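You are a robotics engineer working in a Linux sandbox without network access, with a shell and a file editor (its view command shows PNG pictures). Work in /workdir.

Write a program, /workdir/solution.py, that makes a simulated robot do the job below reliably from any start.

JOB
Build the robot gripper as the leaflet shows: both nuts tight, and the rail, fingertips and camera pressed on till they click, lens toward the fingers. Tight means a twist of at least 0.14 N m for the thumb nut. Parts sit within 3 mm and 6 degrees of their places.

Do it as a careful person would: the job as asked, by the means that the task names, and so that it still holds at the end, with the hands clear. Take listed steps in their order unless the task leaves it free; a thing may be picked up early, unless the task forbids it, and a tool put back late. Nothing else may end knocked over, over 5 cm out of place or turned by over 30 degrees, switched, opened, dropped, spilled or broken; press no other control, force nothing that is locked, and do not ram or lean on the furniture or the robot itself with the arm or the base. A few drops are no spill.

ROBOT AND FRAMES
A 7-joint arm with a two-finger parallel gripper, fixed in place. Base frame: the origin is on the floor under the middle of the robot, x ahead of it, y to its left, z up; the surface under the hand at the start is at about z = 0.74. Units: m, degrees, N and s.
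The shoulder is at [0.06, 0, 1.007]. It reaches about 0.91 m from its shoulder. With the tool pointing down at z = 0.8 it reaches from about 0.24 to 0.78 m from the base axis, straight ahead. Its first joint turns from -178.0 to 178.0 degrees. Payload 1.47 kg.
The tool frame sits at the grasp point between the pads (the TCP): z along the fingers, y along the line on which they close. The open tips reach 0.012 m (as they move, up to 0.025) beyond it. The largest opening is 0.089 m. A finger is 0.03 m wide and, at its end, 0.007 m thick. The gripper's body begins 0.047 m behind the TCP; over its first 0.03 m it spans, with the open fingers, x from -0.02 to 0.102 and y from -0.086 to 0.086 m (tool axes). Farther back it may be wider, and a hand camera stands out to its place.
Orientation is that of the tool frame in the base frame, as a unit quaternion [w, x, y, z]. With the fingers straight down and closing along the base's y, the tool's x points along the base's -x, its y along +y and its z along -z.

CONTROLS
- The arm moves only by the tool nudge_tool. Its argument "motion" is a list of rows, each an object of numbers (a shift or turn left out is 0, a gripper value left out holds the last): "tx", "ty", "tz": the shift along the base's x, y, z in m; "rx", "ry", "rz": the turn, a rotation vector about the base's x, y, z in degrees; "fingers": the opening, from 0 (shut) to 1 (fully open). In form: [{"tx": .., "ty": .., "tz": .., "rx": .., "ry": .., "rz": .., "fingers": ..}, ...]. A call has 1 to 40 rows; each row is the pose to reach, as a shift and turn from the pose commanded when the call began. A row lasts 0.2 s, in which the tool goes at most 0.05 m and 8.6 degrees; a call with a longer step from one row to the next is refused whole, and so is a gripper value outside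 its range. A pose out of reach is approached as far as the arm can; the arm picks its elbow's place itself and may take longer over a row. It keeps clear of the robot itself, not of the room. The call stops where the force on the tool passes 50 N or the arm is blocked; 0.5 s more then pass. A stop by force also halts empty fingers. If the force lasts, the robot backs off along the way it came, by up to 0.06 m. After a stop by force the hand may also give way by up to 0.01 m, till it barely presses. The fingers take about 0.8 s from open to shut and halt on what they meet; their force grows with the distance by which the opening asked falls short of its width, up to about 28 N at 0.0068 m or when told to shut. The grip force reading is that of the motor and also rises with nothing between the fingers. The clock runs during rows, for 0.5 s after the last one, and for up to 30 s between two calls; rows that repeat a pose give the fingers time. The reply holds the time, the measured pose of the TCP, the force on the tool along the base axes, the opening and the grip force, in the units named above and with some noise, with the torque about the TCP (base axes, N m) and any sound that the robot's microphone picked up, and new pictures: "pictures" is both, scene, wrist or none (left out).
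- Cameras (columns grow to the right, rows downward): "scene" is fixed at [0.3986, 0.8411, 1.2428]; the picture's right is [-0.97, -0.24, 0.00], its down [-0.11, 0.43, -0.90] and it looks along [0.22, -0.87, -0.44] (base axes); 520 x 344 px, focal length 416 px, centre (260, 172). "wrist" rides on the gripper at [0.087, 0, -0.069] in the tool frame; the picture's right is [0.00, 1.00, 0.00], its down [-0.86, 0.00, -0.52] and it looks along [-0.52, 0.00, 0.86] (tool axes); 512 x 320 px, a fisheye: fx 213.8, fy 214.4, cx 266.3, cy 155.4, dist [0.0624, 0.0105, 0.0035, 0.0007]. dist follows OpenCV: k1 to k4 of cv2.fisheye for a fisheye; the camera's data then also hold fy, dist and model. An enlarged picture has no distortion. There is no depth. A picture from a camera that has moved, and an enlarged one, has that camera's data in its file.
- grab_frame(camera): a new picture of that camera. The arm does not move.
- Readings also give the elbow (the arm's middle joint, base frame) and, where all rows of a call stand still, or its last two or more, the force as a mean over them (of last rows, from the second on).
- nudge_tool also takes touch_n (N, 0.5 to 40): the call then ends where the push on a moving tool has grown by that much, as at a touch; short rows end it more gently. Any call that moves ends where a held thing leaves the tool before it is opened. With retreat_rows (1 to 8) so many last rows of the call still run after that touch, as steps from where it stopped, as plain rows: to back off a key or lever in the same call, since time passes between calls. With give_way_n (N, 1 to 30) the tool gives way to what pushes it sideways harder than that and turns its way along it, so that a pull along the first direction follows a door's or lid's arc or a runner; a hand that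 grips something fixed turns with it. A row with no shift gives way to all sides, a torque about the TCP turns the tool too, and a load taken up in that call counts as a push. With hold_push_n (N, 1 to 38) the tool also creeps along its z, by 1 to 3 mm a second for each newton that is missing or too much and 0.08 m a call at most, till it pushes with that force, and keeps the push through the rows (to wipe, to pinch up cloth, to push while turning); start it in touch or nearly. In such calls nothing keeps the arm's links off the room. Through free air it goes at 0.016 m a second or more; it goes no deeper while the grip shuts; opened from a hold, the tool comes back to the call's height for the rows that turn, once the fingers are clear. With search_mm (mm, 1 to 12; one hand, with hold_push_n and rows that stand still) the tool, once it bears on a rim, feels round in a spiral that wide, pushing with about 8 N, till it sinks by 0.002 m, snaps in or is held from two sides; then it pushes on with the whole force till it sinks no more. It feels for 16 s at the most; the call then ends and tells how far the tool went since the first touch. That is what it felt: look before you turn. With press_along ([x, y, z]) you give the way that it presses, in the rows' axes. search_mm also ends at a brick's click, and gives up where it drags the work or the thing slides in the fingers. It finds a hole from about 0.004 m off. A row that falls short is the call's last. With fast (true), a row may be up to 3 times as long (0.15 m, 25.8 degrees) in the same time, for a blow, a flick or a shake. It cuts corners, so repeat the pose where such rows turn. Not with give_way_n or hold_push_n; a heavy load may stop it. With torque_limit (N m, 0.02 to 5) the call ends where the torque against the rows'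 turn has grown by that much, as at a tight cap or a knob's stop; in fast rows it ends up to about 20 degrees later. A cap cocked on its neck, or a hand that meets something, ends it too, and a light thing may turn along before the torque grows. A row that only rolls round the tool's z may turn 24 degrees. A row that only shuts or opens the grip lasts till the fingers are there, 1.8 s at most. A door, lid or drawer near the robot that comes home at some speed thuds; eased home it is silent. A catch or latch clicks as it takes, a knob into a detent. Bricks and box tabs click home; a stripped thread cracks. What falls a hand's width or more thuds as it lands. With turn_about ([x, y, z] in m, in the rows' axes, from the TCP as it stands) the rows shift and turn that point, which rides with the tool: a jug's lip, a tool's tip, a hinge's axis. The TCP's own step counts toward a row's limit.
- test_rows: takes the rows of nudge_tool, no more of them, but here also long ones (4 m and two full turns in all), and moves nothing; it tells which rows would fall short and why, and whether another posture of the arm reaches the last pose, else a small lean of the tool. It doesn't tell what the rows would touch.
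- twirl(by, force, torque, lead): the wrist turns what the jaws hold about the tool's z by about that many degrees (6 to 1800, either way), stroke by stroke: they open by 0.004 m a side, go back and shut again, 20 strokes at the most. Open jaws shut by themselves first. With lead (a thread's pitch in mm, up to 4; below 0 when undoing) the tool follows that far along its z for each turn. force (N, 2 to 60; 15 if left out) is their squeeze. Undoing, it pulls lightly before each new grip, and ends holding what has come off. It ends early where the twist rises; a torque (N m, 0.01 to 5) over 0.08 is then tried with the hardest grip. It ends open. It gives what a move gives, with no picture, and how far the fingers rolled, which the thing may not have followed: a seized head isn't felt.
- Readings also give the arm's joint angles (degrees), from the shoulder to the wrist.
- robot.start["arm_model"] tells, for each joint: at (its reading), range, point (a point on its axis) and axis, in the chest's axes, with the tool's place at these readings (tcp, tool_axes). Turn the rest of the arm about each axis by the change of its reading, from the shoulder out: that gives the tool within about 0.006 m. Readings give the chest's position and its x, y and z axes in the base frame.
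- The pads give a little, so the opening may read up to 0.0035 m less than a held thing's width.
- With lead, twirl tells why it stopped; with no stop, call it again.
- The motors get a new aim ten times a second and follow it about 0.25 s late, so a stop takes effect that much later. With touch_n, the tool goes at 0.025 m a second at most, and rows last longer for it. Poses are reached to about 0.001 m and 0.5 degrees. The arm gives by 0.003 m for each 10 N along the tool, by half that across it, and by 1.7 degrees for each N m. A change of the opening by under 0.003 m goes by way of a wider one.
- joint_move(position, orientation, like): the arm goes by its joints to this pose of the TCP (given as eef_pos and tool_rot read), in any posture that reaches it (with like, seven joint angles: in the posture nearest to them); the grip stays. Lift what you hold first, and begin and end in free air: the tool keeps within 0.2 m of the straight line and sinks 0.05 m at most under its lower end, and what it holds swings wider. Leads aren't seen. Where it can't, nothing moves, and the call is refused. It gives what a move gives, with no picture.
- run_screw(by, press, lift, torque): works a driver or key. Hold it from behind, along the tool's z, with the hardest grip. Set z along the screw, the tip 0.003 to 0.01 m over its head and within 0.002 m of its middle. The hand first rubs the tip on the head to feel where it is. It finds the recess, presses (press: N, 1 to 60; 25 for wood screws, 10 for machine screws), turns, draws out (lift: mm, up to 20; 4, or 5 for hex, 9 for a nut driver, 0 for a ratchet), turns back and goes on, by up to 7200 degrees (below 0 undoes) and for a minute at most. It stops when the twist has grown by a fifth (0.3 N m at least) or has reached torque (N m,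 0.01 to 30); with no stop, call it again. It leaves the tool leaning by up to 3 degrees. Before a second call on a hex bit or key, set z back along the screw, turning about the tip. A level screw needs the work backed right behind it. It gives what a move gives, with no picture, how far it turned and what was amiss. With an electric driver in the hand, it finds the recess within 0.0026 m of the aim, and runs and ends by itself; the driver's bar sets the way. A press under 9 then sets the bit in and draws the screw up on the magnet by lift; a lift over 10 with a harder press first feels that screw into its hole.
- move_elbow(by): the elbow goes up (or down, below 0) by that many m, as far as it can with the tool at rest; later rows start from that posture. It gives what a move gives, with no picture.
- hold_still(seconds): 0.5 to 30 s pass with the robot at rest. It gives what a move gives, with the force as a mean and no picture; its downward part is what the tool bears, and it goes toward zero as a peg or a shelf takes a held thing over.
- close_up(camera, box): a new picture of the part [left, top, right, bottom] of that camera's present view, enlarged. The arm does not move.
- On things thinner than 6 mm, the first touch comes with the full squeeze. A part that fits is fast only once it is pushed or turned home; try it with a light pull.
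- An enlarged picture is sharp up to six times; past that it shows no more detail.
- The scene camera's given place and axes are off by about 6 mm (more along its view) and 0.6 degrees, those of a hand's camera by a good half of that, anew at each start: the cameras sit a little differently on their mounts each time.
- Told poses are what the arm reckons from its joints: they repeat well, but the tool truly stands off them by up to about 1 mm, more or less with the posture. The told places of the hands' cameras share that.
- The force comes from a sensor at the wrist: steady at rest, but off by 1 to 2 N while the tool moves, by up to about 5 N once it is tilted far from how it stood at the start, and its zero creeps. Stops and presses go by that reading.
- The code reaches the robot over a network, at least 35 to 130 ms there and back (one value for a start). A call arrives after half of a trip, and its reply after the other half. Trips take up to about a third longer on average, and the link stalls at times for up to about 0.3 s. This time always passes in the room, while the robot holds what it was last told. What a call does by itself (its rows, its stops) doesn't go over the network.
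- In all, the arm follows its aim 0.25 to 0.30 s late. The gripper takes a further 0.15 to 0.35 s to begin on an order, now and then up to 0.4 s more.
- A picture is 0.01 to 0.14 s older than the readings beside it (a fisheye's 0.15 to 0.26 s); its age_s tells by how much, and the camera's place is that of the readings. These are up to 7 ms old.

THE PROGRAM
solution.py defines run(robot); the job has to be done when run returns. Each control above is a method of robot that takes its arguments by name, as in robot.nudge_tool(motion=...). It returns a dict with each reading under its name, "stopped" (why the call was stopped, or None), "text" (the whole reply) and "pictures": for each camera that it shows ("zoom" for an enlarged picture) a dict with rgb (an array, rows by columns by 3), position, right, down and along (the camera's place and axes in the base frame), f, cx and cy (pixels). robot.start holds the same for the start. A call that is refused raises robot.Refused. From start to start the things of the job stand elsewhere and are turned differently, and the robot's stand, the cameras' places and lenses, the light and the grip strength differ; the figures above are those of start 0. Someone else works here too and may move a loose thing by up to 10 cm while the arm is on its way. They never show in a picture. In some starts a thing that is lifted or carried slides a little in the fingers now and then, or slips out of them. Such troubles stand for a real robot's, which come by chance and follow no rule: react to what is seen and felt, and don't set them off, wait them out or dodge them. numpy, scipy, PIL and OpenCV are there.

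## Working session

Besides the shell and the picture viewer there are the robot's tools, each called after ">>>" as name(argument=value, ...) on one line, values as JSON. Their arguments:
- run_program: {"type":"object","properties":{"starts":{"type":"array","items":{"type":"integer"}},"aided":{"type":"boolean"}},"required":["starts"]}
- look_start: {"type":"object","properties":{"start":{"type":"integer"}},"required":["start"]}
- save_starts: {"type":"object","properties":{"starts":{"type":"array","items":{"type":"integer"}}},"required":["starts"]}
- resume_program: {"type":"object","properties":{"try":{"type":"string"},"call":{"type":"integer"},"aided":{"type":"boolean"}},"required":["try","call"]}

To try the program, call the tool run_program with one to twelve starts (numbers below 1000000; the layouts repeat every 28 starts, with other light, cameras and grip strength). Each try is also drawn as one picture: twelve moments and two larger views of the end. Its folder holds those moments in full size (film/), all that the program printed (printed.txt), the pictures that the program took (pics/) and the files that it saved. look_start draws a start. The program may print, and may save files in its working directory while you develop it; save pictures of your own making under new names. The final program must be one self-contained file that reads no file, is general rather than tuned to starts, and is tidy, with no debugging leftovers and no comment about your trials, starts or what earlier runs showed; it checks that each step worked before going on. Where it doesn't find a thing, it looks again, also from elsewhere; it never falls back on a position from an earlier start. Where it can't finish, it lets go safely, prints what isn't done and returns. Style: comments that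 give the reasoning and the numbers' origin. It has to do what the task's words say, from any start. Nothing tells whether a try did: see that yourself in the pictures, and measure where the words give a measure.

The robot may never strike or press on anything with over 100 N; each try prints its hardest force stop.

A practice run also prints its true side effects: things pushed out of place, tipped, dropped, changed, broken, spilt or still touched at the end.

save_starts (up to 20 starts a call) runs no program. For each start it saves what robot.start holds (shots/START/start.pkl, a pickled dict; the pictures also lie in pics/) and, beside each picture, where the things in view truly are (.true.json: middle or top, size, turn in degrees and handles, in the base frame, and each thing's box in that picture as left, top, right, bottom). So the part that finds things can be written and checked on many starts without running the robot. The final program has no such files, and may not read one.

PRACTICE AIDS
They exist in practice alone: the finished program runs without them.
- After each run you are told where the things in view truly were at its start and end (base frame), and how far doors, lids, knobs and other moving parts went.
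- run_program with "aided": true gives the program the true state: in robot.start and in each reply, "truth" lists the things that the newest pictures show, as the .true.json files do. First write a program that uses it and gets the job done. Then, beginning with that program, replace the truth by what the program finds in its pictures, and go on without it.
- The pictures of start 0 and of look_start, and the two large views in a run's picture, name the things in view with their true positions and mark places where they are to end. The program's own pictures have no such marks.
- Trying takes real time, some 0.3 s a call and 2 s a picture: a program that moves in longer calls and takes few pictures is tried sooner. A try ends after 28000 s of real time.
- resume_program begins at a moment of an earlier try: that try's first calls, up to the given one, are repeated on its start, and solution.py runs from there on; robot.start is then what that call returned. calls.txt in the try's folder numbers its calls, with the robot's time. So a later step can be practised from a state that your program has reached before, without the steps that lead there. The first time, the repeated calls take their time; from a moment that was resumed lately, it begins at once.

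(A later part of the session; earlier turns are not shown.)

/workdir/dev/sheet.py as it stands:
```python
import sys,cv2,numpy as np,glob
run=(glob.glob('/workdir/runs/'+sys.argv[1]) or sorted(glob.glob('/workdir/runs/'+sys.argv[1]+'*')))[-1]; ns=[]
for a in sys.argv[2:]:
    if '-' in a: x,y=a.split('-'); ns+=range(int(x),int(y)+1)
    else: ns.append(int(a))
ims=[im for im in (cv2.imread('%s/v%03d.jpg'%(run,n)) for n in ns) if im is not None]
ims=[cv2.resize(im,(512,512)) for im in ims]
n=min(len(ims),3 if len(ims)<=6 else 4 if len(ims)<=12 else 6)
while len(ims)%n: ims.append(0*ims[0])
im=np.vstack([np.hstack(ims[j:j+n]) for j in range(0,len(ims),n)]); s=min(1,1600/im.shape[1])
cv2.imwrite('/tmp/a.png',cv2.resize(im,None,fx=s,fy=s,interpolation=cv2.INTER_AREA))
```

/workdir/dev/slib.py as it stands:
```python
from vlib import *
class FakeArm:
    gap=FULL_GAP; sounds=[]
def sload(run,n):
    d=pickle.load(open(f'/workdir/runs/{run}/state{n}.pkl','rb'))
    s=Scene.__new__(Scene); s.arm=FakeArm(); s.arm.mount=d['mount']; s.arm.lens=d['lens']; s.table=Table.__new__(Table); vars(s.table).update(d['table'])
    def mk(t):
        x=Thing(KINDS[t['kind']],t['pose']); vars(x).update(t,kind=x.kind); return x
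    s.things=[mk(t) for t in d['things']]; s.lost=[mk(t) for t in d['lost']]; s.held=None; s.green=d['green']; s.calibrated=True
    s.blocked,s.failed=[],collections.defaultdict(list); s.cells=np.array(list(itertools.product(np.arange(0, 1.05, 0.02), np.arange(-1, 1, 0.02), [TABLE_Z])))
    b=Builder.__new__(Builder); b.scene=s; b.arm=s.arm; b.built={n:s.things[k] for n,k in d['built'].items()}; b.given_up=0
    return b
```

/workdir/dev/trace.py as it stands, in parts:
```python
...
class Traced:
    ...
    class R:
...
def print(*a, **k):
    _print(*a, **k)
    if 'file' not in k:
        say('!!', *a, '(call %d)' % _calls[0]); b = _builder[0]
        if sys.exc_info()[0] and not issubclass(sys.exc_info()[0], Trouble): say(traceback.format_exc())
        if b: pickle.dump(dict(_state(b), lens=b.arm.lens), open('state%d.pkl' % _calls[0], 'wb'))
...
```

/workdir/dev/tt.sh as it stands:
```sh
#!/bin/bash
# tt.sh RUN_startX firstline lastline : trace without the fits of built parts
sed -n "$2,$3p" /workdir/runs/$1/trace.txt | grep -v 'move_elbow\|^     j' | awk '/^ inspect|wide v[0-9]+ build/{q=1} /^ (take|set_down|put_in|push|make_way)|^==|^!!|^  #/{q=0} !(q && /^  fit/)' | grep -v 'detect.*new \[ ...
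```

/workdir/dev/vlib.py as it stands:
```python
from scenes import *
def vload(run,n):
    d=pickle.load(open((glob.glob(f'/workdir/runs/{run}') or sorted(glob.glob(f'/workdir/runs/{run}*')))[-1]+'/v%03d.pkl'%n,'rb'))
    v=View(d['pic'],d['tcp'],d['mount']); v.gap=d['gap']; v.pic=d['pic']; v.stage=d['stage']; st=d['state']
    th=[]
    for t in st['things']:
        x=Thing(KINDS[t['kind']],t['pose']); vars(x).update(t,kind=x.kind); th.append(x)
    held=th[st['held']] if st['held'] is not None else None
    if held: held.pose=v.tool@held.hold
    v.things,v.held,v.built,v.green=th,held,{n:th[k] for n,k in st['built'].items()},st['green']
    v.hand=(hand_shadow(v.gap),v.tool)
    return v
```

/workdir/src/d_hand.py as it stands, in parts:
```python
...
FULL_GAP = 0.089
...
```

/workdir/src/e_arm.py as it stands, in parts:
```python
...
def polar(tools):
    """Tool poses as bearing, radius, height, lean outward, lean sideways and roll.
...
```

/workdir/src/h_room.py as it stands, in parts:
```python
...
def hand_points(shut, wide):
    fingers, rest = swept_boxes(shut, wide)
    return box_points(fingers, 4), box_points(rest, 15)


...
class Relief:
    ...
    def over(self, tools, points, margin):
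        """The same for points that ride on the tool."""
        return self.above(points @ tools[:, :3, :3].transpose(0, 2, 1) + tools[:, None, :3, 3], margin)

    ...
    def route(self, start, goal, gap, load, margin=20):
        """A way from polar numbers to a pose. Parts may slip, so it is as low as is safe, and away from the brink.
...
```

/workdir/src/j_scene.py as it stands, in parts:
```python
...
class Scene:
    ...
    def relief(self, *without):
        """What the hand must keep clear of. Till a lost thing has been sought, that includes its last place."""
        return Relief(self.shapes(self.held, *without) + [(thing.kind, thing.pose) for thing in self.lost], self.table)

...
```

View /tmp/a.png

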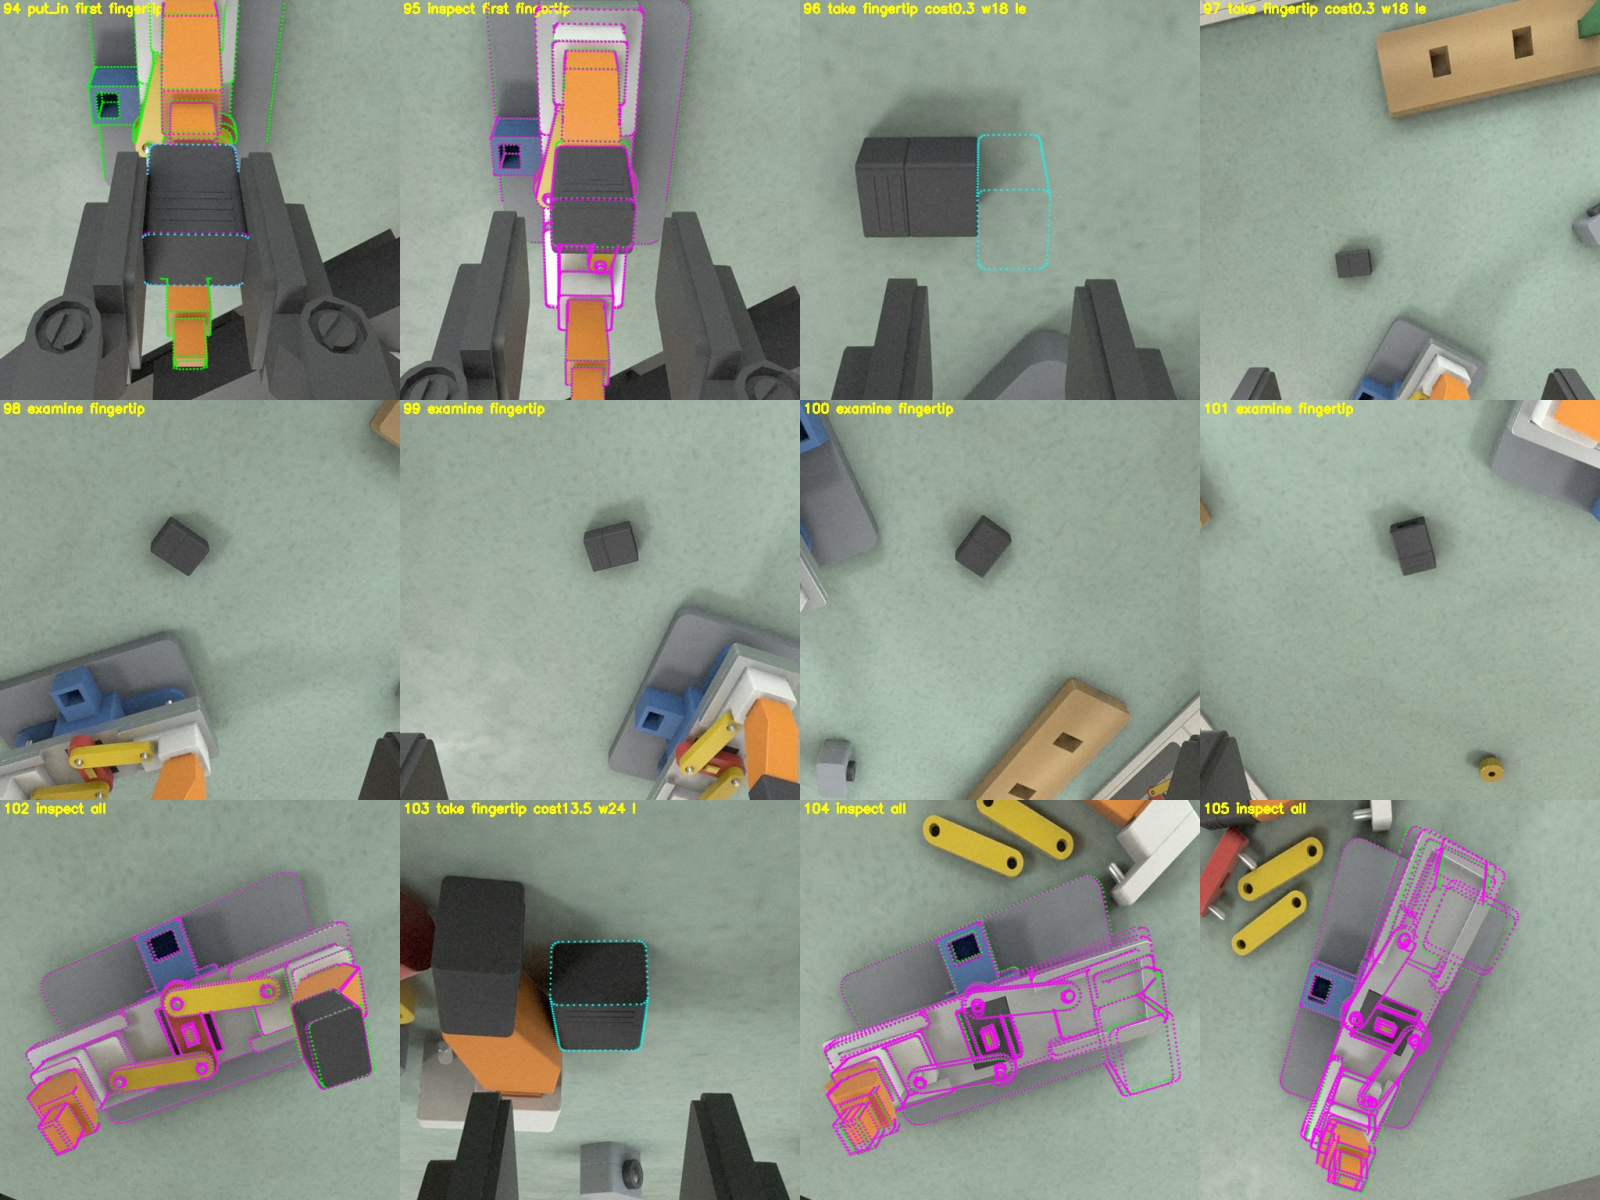

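```bash
cd /workdir && cat src/e_arm.py; cat > dev/t_sweep.py <<'EOF'
from slib import *
for run,call,v0,v1 in (('020_start18',331,102,103),('020_start21',380,112,113)):
    b=sload(run,call); s=b.scene; R=s.relief()
    A=vload(run,v0); B=vload(run,v1)
    A=A[0] if isinstance(A,tuple) else A; B=B[0] if isinstance(B,tuple) else B
    path=np.array(R.route(polar(A.tool),B.tool,FULL_GAP,np.zeros((0,3))))
    for g in (0.089,0.06,0.033,0.02):
        f,r=hand_points(g,g); print(run,g,'fingers',(R.over(path,f,1)*1e3).min().round(),'rest',(R.over(path,r,1)*1e3).min().round())
EOF
cd dev && python t_sweep.py
```

```text
# ---------------------------------------------------------------------------
# The arm: reach, paths, and the calls that move it
# ---------------------------------------------------------------------------

SHOULDER = np.array([0.06, 0.0, 1.007])
DOWN = np.diag([1.0, -1.0, -1.0])
# From the arm model: the wrist's bend lies 0.247 m behind the TCP and 0.076 m
# aside, the forearm is 0.351 m long, and with the upper arm it spans 0.649 m.
HAND_LENGTH, WRIST_OFFSET, FOREARM, ARM_SPAN = 0.247, 0.076, 0.351, 0.649


def wrist_of(tools):
    """Where the wrist's bend stands for these tool poses, with its offset turned to the shoulder."""
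    axis = tools[..., :3, 2]
    back = tools[..., :3, 3] - HAND_LENGTH * axis
    home = SHOULDER - back
    return back + WRIST_OFFSET * unit(home - (home * axis).sum(-1, keepdims=True) * axis)


def spare_reach(tools):
    """By how much the arm could stretch further; below zero the pose is out of reach."""
    return ARM_SPAN - np.linalg.norm(wrist_of(tools) - SHOULDER, axis=-1)


def polar(tools):
    """Tool poses as bearing, radius, height, lean outward, lean sideways and roll.

    The bearing is about the first joint's angle and the roll about the last one's, negated,
    so a straight line in these numbers keeps both joints within their range.
    """
    x, y, z = np.moveaxis(tools[..., :3, 3] - SHOULDER * (1, 1, 0), -1, 0)
    bearing = np.arctan2(y, x)
    local = Rotation.from_rotvec(-bearing[..., None] * UP).as_matrix() @ tools[..., :3, :3]
    axis = local[..., 2]
    lean = unit(axis[..., :2]) * np.arccos(np.clip(-axis[..., 2:], -1, 1))
    level = Rotation.from_rotvec(np.stack([-lean[..., 1], lean[..., 0], 0 * x], -1)).as_matrix() @ local
    roll = np.arctan2(level[..., 1, 0], level[..., 0, 0])
    return np.stack([np.degrees(bearing), np.hypot(x, y), z,
                     *np.moveaxis(np.degrees(lean), -1, 0), np.degrees(roll)], -1)


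def from_polar(numbers):
    bearing, radius, height, outward, sideways, roll = numbers
    lean = Rotation.from_rotvec([sideways, -outward, 0], degrees=True).as_matrix()
    spin = turn('z', bearing)
    return pose(spin @ lean @ turn('z', roll) @ DOWN, spin @ (radius, 0, height) + SHOULDER * (1, 1, 0))


def between(A, B, share):
    step = np.r_[B[:3, 3] - A[:3, 3], rotvec(B[:3, :3] @ A[:3, :3].T)]
    return twisted(A, step * share, A[:3, 3])


def paced(path, pace):
    """Poses along a path, one for each row, with a soft start and stop; pace 1 is 0.047 m or 8 degrees a row."""
    lengths = [max(np.linalg.norm(B[:3, 3] - A[:3, 3]) / 0.047, angle_between(A, B) / 8.0, 1e-6)
               for A, B in zip(path, path[1:])]
    marks = np.r_[0, np.cumsum(lengths)]
    for count in itertools.count(1):
        k = np.arange(count)
        steps = np.minimum(pace, np.minimum(0.35 * (k + 1), 0.1 + 0.35 * k[::-1]))
        if steps.sum() >= marks[-1]:
            break
    places = np.interp(np.cumsum(steps) / steps.sum() * marks[-1], marks, np.arange(len(path)))
    legs = np.minimum(places.astype(int), len(path) - 2)
    return [between(path[k], path[k + 1], at - k) for k, at in zip(legs, places)]


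def fisheye_pixels(picture, local):
    """Pixels of the hand camera's full picture for points in its own frame."""
    aside = np.linalg.norm(local[..., :2], axis=-1, keepdims=True) + 1e-9
    angle = np.arctan2(aside, local[..., 2:])
    bent = angle * (1 + sum(k * angle ** (2 * n + 2) for n, k in enumerate(picture['dist'])))
    return local[..., :2] / aside * bent * (picture['f'], picture['fy']) + (picture['cx'], picture['cy'])


class Trouble(Exception):
    """Something did not go as planned; the text says what."""


class Surprise(Trouble):
    """A part has slipped, or is not where it was thought to be."""


class Arm:
    """The robot's controls, in terms of tool poses."""

    def __init__(self, robot):
        self.robot, self.lens = robot, robot.start['pictures']['wrist']
        self.mount, self.sounds = NOMINAL_MOUNT, []
        self.note(robot.start)

    def note(self, reply, aim=None):
        w, x, y, z = reply['tool_rot']
        self.reply, self.gap = reply, reply['finger_gap']
        self.tool = pose(Rotation.from_quat([x, y, z, w]).as_matrix(), reply['eef_pos'])
        self.hear(reply)
        # Rows count from the commanded place, which the joints' steps miss by up to 0.7 mm. It isn't told,
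        # so it is reckoned along, and taken from the reading after anything but a plain move.
        self.aim = self.tool[:3, 3].copy()
        if aim is not None and not reply['stopped'] and math.dist(aim, self.aim) < 1.5 * MM:
            self.aim += 0.75 * (aim - self.aim)
        return reply

    def hear(self, reply):
        """A catch snaps as it takes, and pops as it lets go."""
        self.sounds += re.findall('snap|pop', str(reply.get('heard')))

    def call(self, control, aim=None, **arguments):
        try:
            return self.note(getattr(self.robot, control)(**arguments), aim)
        except self.robot.Refused as refusal:
            raise Trouble(f'{control} was refused ({refusal})') from refusal

    def aimed(self):
        return pose(self.tool[:3, :3], self.aim)

    def numbers(self):
        """The present pose in polar numbers, with the roll unwrapped to suit the last joint."""
        numbers = polar(self.tool)
        numbers[5] -= 360 * round((numbers[5] + self.reply['joint angles'][6]) / 360)
        return numbers

    def nudge(self, poses, gap=None, **options):
        rows = []
        for T in poses:
            values = np.r_[T[:3, 3] - self.aim, np.degrees(rotvec(T[:3, :3] @ self.tool[:3, :3].T))]
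            rows.append(dict(zip(('tx', 'ty', 'tz', 'rx', 'ry', 'rz'), map(float, values))))
            if gap is not None:
                rows[-1]['fingers'] = float(np.clip(gap / FULL_GAP, 0, 1))
        return self.call('nudge_tool', poses[-1][:3, 3], motion=rows, **options)

    def follow(self, path, gap=None, pace=1.0, **options):
        """Go along a path from the present pose. True if nothing stopped the arm."""
        poses = paced([self.aimed(), *path], pace)
        for k in range(0, len(poses), 40):
            if self.nudge(poses[k:k + 40], gap, **options)['stopped'] or any('out of reach' in key for key in self.reply):
                break
        return not self.reply['stopped']

    def creep(self, path, touch, step=3.0):
        """Go along a path in rows of step (mm) till the push grows by touch (N). True if it did.

        A stop takes 0.25 s and the arm gives 0.3 mm a newton, so the push overshoots by 4 N for each mm of step.
        """
        return not self.follow(path, pace=step / 47, touch_n=touch)

    def grip(self, gap):
        self.nudge([self.aimed()], gap)

    def feel(self, push, reach):
        """Bear down and feel round in a spiral of this reach (mm) for the way in, then push on (N)."""
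        self.nudge([self.aimed()] * 3, hold_push_n=push, press_along=[0, 0, -1], search_mm=reach)

    def raise_elbow(self):
        """Clearances are reckoned with the elbow up, from where it drifts as the third joint shows."""
        if abs(self.reply['joint angles'][2]) > 25:
            self.call('move_elbow', by=0.2)

    def wound(self):
        """Whether the wrist has turned over, as it may when the hand passes through line with the forearm."""
        return abs(self.reply['joint angles'][4]) > 90 and self.reply['joint angles'][5] < 0

    def swing_to(self, bearing):
        """Go by the joints to a pose high over the table, with wrist and elbow as usual: the first that isn't refused."""
        for lean, roll in itertools.product((0, 40), (0, 90, -90)):
            tool = from_polar((bearing, 0.4 + lean / 400, 1.06, lean, 0, roll))
            x, y, z, w = Rotation.from_matrix(tool[:3, :3]).as_quat().tolist()
            with contextlib.suppress(Trouble):
                return self.call('joint_move', position=tool[:3, 3].tolist(), orientation=[w, x, y, z],
                                 like=[float(bearing), -15, 0, 115, 0, 80 - lean, -roll])

    def look(self, points, least=86):
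        """An enlarged picture that holds these points. 86 px is the box that is enlarged six times."""
        pixels = fisheye_pixels(self.lens, apply(inverse(self.tool @ self.mount), points))
        height, width = self.lens['rgb'].shape[:2]
        low, high = np.clip([pixels.min(0), pixels.max(0)], 0, (width, height))
        half = min(max(least, *(high - low)), height) / 2
        x, y = np.clip((low + high) / 2, half, (width - half, height - half))
        return self.zoom([x - half, y - half, x + half, y + half])

    def zoom(self, box):
        reply = self.robot.close_up(camera='wrist', box=[int(round(v)) for v in box])
        self.hear(reply)
        view = View(reply['pictures']['zoom'], self.tool[:3, 3], self.mount)
        self.tool = view.tool
        return view
020_start18 0.089 fingers 39.0 rest 61.0
020_start18 0.06 fingers 7.0 rest 51.0
020_start18 0.033 fingers 2.0 rest 46.0
020_start18 0.02 fingers 2.0 rest 46.0
020_start21 0.089 fingers 14.0 rest 41.0
020_start21 0.06 fingers 3.0 rest 44.0
020_start21 0.033 fingers -1.0 rest 40.0
020_start21 0.02 fingers -1.0 rest 39.0
```

```bash
cd /workdir && n=$(grep -n 'DROP second link' runs/020_start25/trace.txt | cut -d: -f1); dev/tt.sh 020_start25 $n $((n+150)) | grep -v 'f1.00 ->' | head -50; ls runs/020_start25/v*.jpg | tail -1
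```

```text
!! DROP second link 53 (call 146)
 #147 t286 1r d[0 0 0] f0.37 -> went[0.9 -0.3 0.3] z871.5 F[0.4 0.1 0] gap32.8
 #148 t287 3r d[0.2 0.1 29.8] -> went[-0.4 0 30.3] z901.8 F[0 -0.2 -0.1] gap32.8
!! At the second link: dropped on purpose. (call 148)
 detect(1 scans): new ['link r0.40 z760 up[0 0 1]']; missing []
 examine link reach 0.04 v44-47: share 0.85 at [456.25 -39.49 785.55] up [-0.01 0.04 -1] tilted
 inspect all
 wide v48 build: share 0.85 n1111 d[-0.8 -0.5 0.1] r[0 0 0.2]
== second link try 2 (call 161) cpu 35
 make_way second link link
 take link cost7.9 w59 lean3 tcp[0 -13.71 -15.27]
 #162 t323 5r d[78.5 -9.6 -42.5] f0.91 -> went[79.4 -9.5 -42.7] z859.6 F[0.2 -0.1 0] gap80.4
 wide v49 link: share 0.99 n133 d[-0.2 -0.7 -0.2] r[0.4 -2.1 -1.5]
 #164 t327 15r d[-2.2 -1.9 -55] touch_n=4 -> went[-2.8 -0.9 -54.9] z804.7 F[0.1 -0.3 -0.3] gap80.4
 #165 t329 1r d[0 0 0] f0.00 -> went[8 -7.5 5.3] z810.0 F[10.7 -12.4 1.1] gap19.6
 #166 t332 1r d[0 0 0] f0.91 -> went[2.1 -4.4 0.9] z810.9 F[0.2 -0.3 -0.3] gap80.4
 #167 t333 3r d[0.7 -0.3 35] -> went[-9.6 10.3 29.2] z840.1 F[0.2 -0.1 0] gap80.4
!! At the second link: the fingers did not close on the link. (call 167)
 inspect all
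 wide v50 build: share 0.85 n1119 d[-1.1 0.3 0.2] r[0 0 0.3]
== second link try 3 (call 169) cpu 38
 take link cost7.4 w59 lean3 tcp[0 12 22.84]
 #170 t338 5r d[73.8 -13.9 -43] f0.91 -> went[74.9 -14 -43.2] z859.5 F[0.1 -0.1 0] gap80.8
 wide v51 link: share 0.49 n66 d[-0.2 1.8 1.1] r[4.3 -5.3 -4.1]
!! At the second link: the link is not where it was. (call 171)
 detect(2 scans): new ['link r0.40 z760 up[0 0 1]']; missing []
 examine link reach 0.04 v54-57: share 0.88 at [456.75 -55.44 764.02] up [-0.11 -0.05 -0.99] tilted
 inspect all
 wide v58 build: share 0.89 n1191 d[0.1 -0.1 0.1] r[0 0 -0.1]
== second link try 4 (call 185) cpu 46
 make_way second link link
 take fingertip cost3.4 w18 lean0 tcp[0 0 40.7]
 #186 t384 8r d[102.7 -166 -67] f0.30 -> went[103.1 -166.6 -66.9] z835.8 F[-0.1 -0.3 -0.2] gap27.2
 wide v59 fingertip: share 0.98 n106 d[0.5 0.7 0] r[0 0 -0]
 #188 t388 14r d[-0.8 -0.5 -55] touch_n=4 -> went[-1.2 0.3 -55.2] z780.6 F[0.2 -0.1 -0.1] gap27.2
 #189 t389 1r d[0 0 0] f0.00 -> went[0.1 0.1 0] z780.6 F[0.3 -0.2 0] gap17.6
 set_down 
 #190 t391 5r d[-74.8 -6.4 13.9] -> went[-75.1 -6.7 13.9] z794.5 F[0.1 0.1 -0.3] gap17.6
 fit v60 fingertip: share 1.00 n48 d[0.5 -0.2 -0.3] r[-0.1 0.4 0.2]
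 wide v60 fingertip: share 1.00 n48 d[0.9 -0.1 -0.8] r[0 0.2 0.4]
 #192 t393 6r d[-0.3 0 -11.3] touch_n=3 -> went[0.2 -0.4 -11.1] z783.4 F[0 -0.2 -0.4] gap17.6
 #193 t395 19r d[-0.1 0.1 -11] touch_n=2 -> went[-0.3 0 -2.8] z780.6 F[0.2 -0.1 0] gap17.6 STOP row 7: touch
 #194 t396 1r d[0 0 0] f0.30 -> went[0.1 0 0] z780.6 F[0.2 -0.2 -0.2] gap26.8
 #195 t397 3r d[0.2 0 35] -> went[0.2 0.5 34.8] z815.4 F[0 -0.2 -0.3] gap26.8
== second link try 5 (call 195) cpu 58
 make_way second link link
 take fingertip cost3.4 w18 lean0 tcp[0 0 40.7]
 #196 t411 6r d[129.8 10.4 20.2] f0.30 -> went[130.1 10.5 19.5] z834.9 F[0.2 -0.2 0] gap26.8
 wide v61 fingertip: share 0.94 n102 d[0.1 0.2 0] r[0 0 -0.4]
 #198 t414 14r d[-0.2 -0.3 -54.8] touch_n=4 -> went[-0.5 -0.5 -54.3] z780.6 F[0 -0.3 -0.1] gap26.8
runs/020_start25/v071.jpg
```

```bash
cd /workdir && python dev/sheet.py 020_start25 44-47 49 51 54-58 71
```

```text
(no output)
```

View /tmp/a.png

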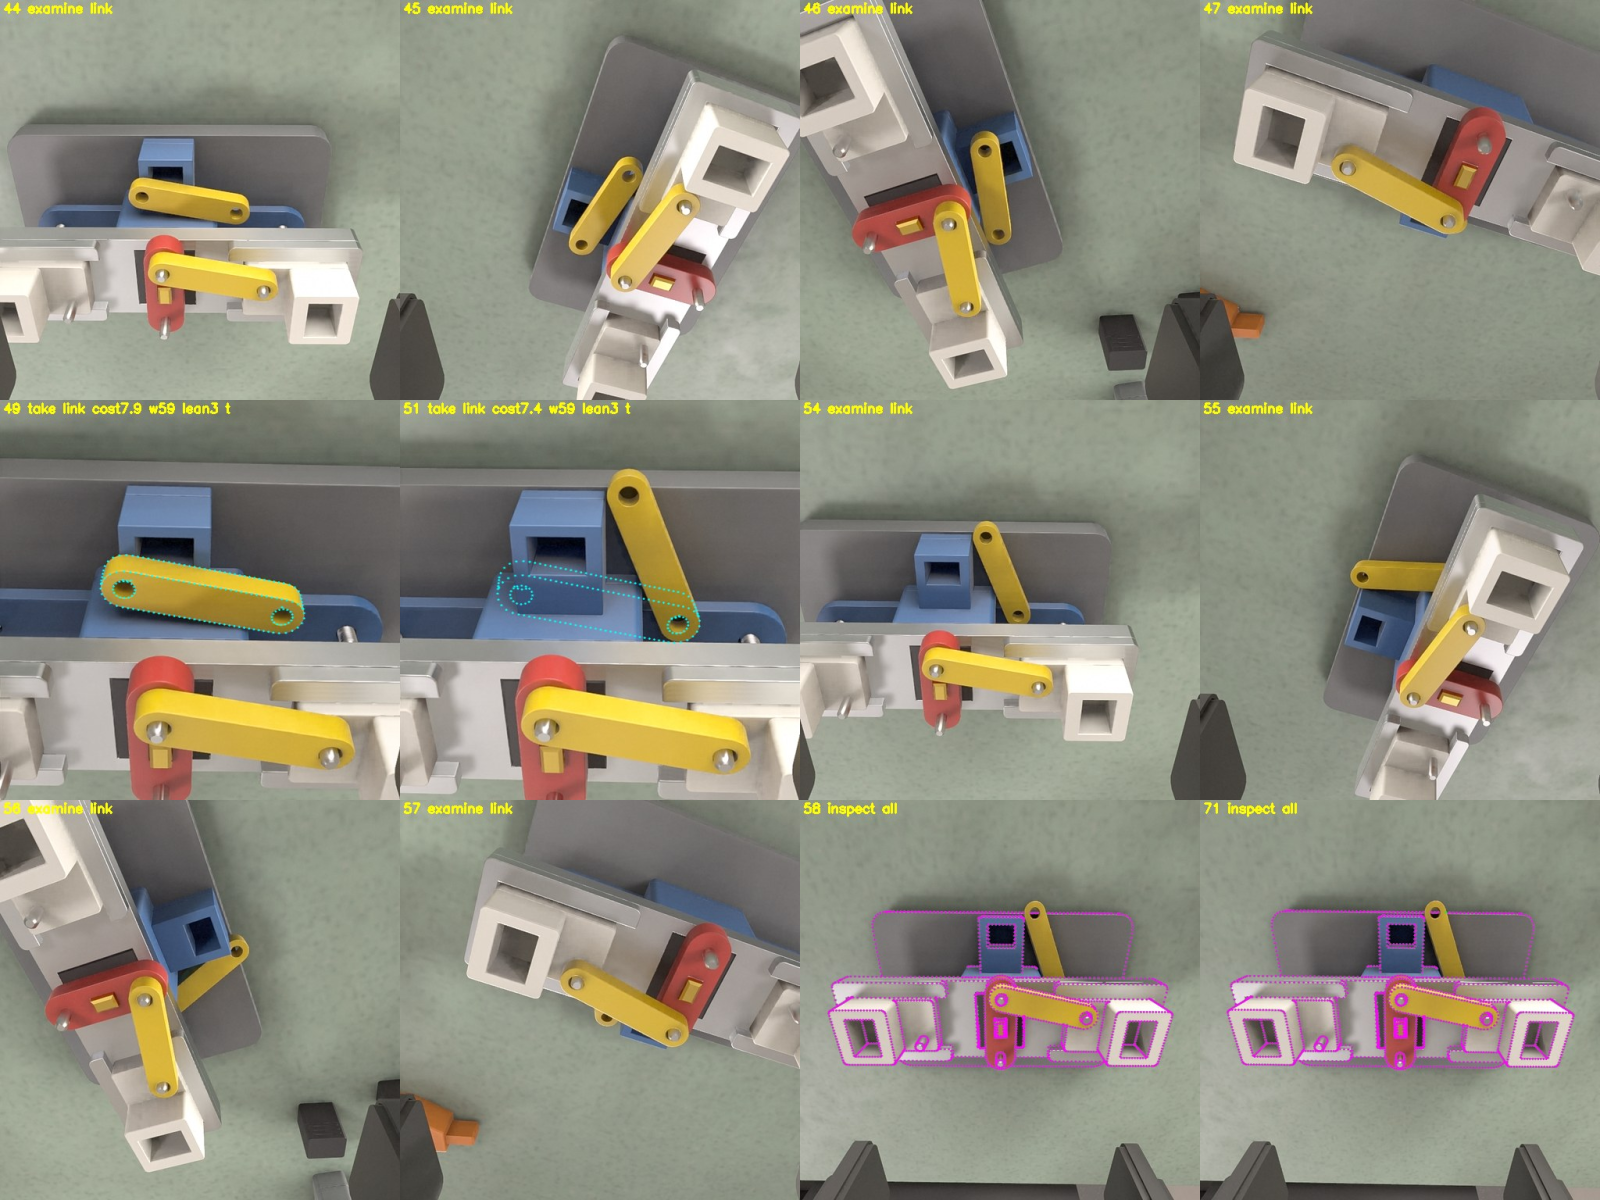

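```bash
cd /workdir && cat src/i_grasp.py; grep -n 'LINK' -A4 src/b_parts.py | head -30
```

```text
# ---------------------------------------------------------------------------
# Grasps: which hold serves both where a part lies and where it is to go
# ---------------------------------------------------------------------------

# The fingers stand this much wider than a part while they go round it.
PLAY = 0.009
# Leaning further than this, the wrist would come down to the things on the table.
MOST_LEAN = 56
# From this far back along the fingers (mm) the camera sees a part past the fingertips.
HOVER = 55


def struck(boxes, points, places):
    """For each of the places, whether the boxes (mm), shifted there, hold any of the points."""
    hit = np.zeros(len(places), bool)
    for low, high in np.moveaxis(np.array(boxes) * MM, -1, 1) if len(places) else ():
        near = points[((points > low + places.min(0)) & (points < high + places.max(0))).all(1)] - places[:, None]
        hit |= ((near > low) & (near < high)).all(-1).any(-1)
    return hit


class Grasps:
    """All the ways to hold a kind: the tool's pose in the part's frame, the width held, and a cost."""

    def __init__(self, kind):
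        rows = [row for grip in kind.grips for row in self.of_grip(kind, grip)]
        self.tools, self.widths, self.costs = (np.concatenate(column) for column in zip(*rows))

    @staticmethod
    def of_grip(kind, grip):
        width, face = round(grip.size[1], 4), grip.size[0] * grip.size[2]
        share = (np.arange(14) + 0.5) / 14 - 0.5
        patch = np.array([(u * grip.size[0], 0, v * grip.size[2]) for u in share for v in share])
        depth, side = np.array(list(itertools.product([*range(5, 12), *range(12, 38, 2)], (0, 6, -6, 12, -12)))).T * MM
        # The hand keeps 1 to 2 mm from the part, but for the pads' faces, which are meant to touch.
        fingers, rest = swept_boxes(width + 3.5 * MM, min(width + PLAY, FULL_GAP))
        boxes = [np.add(box, ((-1.2, 1.2), (-1, 1), (0, 2))) for box in fingers + rest]
        points = apply(inverse(grip.frame), kind.points)
        for angle, flip in itertools.product(range(0, 360, 5), (0, 180)):
            rot = turn('y', angle) @ turn('z', flip)
            x, _, z = (patch @ rot).T
            tip = depth - np.abs(rot[:, 2]) @ (grip.size * (0.5, 0, 0.5))
            # A pad is 29 mm wide and 42 mm long, and its corners are round.
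            ahead = tip[:, None] - 0.8 * MM - z
            aside = 14.5 * MM - np.abs(x - side[:, None])
            held = (ahead > 0) & (ahead < 42 * MM) & (aside > 0) & (ahead + aside > 2.5 * MM)
            area = held.mean(1) * face
            keep = np.flatnonzero(area > min(18e-6, 0.4 * face))
            places = np.c_[side, 0 * side, tip - tip_reach(width)][keep]
            tools = np.tile(grip.frame @ pose(rot), (len(keep), 1, 1))
            tools[:, :3, 3] += places @ (grip.frame[:3, :3] @ rot).T
            free = ~struck(boxes, points @ rot, places)
            middle = apply(grip.frame, held @ patch / np.maximum(1, held.sum(1))[:, None])
            lever = np.linalg.norm(middle - kind.weight_at, axis=1)
            cost = grip.cost + 2.5 * (1 - np.minimum(1, area / min(face, 300e-6))) ** 2 + 8 * lever + 40 * np.abs(side)
            yield tools[free], np.full(free.sum(), width), (cost + 5 * depth)[keep][free]


grasps_of = functools.cache(Grasps)


def lean_of(tools):
    return np.degrees(np.arccos(np.clip(-tools[..., 2, 2], -1, 1)))


def strain(tools):
    """What these poses cost the arm; infinite where it can't take them, or can't hover behind them."""
    _, radius, _, _, _, roll = np.moveaxis(polar(tools), -1, 0)
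    lean, reach = lean_of(tools), np.minimum(spare_reach(tools), spare_reach(tools @ at(z=-HOVER)) + 0.002)
    tucked = np.linalg.norm((wrist_of(tools) - SHOULDER)[..., :2], axis=-1)
    cost = (lean / 25) ** 2 + 0.02 * lean + (roll / 130) ** 4 + (roll / 250) ** 2
    cost += 40 * np.maximum(0, 0.03 - reach) + 15 * np.maximum(0, 0.22 - tucked)
    # In line with the forearm or bent up from it, the hand could turn the wrist over.
    way = toward_elbow(wrist_of(tools))
    under = unit(way[..., 2:] * way - UP)
    bend = np.hypot(np.maximum(0, (tools[:, :3, 2] * under).sum(1)), (tools[:, :3, 2] * np.cross(way, under)).sum(1))
    cost += 10 * np.maximum(0, 0.4 - bend)
    # The last joint turns 175 degrees either way; a sideways lean uses some of that.
    return np.where((reach > 0.006) & (tucked > 0.13) & (radius > 0.2) & (np.abs(roll) < 168 - 0.5 * lean), cost, np.inf)


def upright_ways(kind, places, lean):
    """For each place of a part and each grasp, whether the hand leans no further, and sideways by 37 degrees at most."""
    ups = places[:, 2, :3] @ grasps_of(kind).tools[:, :3, :3]
    return ((np.abs(ups[..., 1]) < 0.6) & (ups[..., 2] <= 1e-3 - math.cos(math.radians(lean)))).T


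def lying_ways(kind, rest):
    """The cost of each grasp of a part that lies on an empty table, wherever that is."""
    grasps = grasps_of(kind)
    costs = np.full(len(grasps.costs), np.inf)
    for place in rest @ np.array(kind.twins):
        for width in np.unique(grasps.widths):
            index = np.flatnonzero(upright_ways(kind, place[None], MOST_LEAN)[0] & (grasps.widths == width))
            tools = place @ grasps.tools[index]
            fingers, body = (box_points(boxes, 200) @ tools[:, 2, :3].T + tools[:, 2, 3]
                             for boxes in swept_boxes(width, min(width + PLAY, FULL_GAP)))
            free = (fingers.min(0) > 1.3 * MM) & (body.min(0) > 7 * MM)
            costs[index[free]] = np.minimum(costs[index[free]], (lean_of(tools[free]) / 25) ** 2)
    return costs


lying_ways_of = functools.cache(lambda kind: [lying_ways(kind, rest) for rest in kind.rests])


class Stance:
    """What each grasp costs with the part in a given pose. Clearance is tested only when asked for."""

    def __init__(self, kind, T, relief, lean=MOST_LEAN, only=None, skews=(0,)):
        self.grasps, self.relief = grasps_of(kind), relief
        # A skewed grasp comes at the part turned about the vertical; the closing pads swing it round.
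        middle = apply(T, kind.centre)
        self.places = np.array([twisted(T @ twin, np.radians([0, 0, 0, 0, 0, skew]), middle)
                                for skew in skews for twin in kind.twins])
        self.skews = np.repeat(np.abs(skews), len(kind.twins))
        self.play = PLAY + 2 * kind.radius * np.sin(np.radians(self.skews))
        ways = upright_ways(kind, self.places, lean)
        place, grasp = np.nonzero(ways if only is None else ways & only)
        self.costs = np.full(ways.shape, np.inf)
        tools = self.places[place] @ self.grasps.tools[grasp]
        # A first, cheap test: the fingertips' corners must be above the table.
        tips = np.array([tip_reach(width) for width in np.unique(self.grasps.widths)])
        tips = tips[np.searchsorted(np.unique(self.grasps.widths), self.grasps.widths[grasp])]
        lowest = tools[:, 2, 3] + tips * tools[:, 2, 2] - 0.016 * np.abs(tools[:, 2, 0]) - self.floor(T, kind)
        keep = (lowest > 1.2 * MM) & (self.grasps.widths[grasp] + self.play[place] < FULL_GAP + 0.004)
        if keep.any():
            self.costs[place[keep], grasp[keep]] = strain(tools[keep]) + 0.1 * self.skews[place[keep]]
        self.tested = np.zeros(len(self.grasps.costs), bool)
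        self.level = min(self.floor(T, kind) - TABLE_Z, 0.002)

    @staticmethod
    def floor(T, kind):
        return apply(T, kind.corners)[:, 2].min()

    def place(self, grasp):
        return self.places[self.costs[:, grasp].argmin()]

    def tool(self, grasp):
        return self.place(grasp) @ self.grasps.tools[grasp]

    def opening(self, grasp):
        return min(FULL_GAP, self.grasps.widths[grasp] + self.play[self.costs[:, grasp].argmin()])

    def test(self, index):
        """Test the hand's clearance in these grasps, at the part and where it hovers before it."""
        index = index[~self.tested[index]]
        self.tested[index] = True
        place, grasp = np.nonzero(np.isfinite(self.costs[:, index]))
        grasp = index[grasp]
        openings = np.c_[self.grasps.widths[grasp], np.minimum(FULL_GAP, self.grasps.widths[grasp] + self.play[place])]
        for pair in np.unique(openings, axis=0):
            alike_rows = np.flatnonzero((openings == pair).all(1))
            for rows in np.array_split(alike_rows, 1 + len(alike_rows) // 300):
                tools = self.places[place[rows]] @ self.grasps.tools[grasp[rows]]
                # The relief's table is the nominal one; the part's own underside tells the true height.
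                tools[:, 2, 3] -= self.level * (self.level < 0.002)
                spare = np.minimum(self.relief.spare(tools, *pair), self.relief.spare(tools @ at(z=-HOVER - 3), *pair))
                self.costs[place[rows], grasp[rows]] += np.where(spare > 0.9 * MM, 0, np.inf)


def best_grasps(stances, extra=0.0, limit=math.inf):
    """The cheapest grasp under the limit that serves in all the stances, and its cost; both as lists of one or none."""
    base = stances[0].grasps.costs + extra
    for batch in itertools.count(1):
        total = base + sum(stance.costs.min(0) for stance in stances)
        order = np.flatnonzero(total < limit)
        order = order[np.argsort(total[order])]
        tested = np.logical_and.reduce([stance.tested[order] for stance in stances])
        if tested[:1].all():
            return order[:1], total[order[:1]]
        for stance in stances:
            stance.test(order[~tested][:min(20 * batch, 300)])
129:LINK = Kind('link', [
130-    Prism(rect(59, 12.9, 6.45, steps=5), 0, 7.6, 'yellow'),
131-    *(Prism(disc(6.15, (23 * s, 0)), 0, 7.6) for s in SIDES)],
132-    [Grip('y', 23, 6.45, (0, 7.6)), Grip('x', 29.5, 2, (0, 7.6), 1), Grip('z', 23, 6.45, (0, 7.6), 1)],
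133-    HALF_TURN + [pose(turn(axis, 180), (0, 0, 7.6 * MM)) for axis in 'xy'])
```

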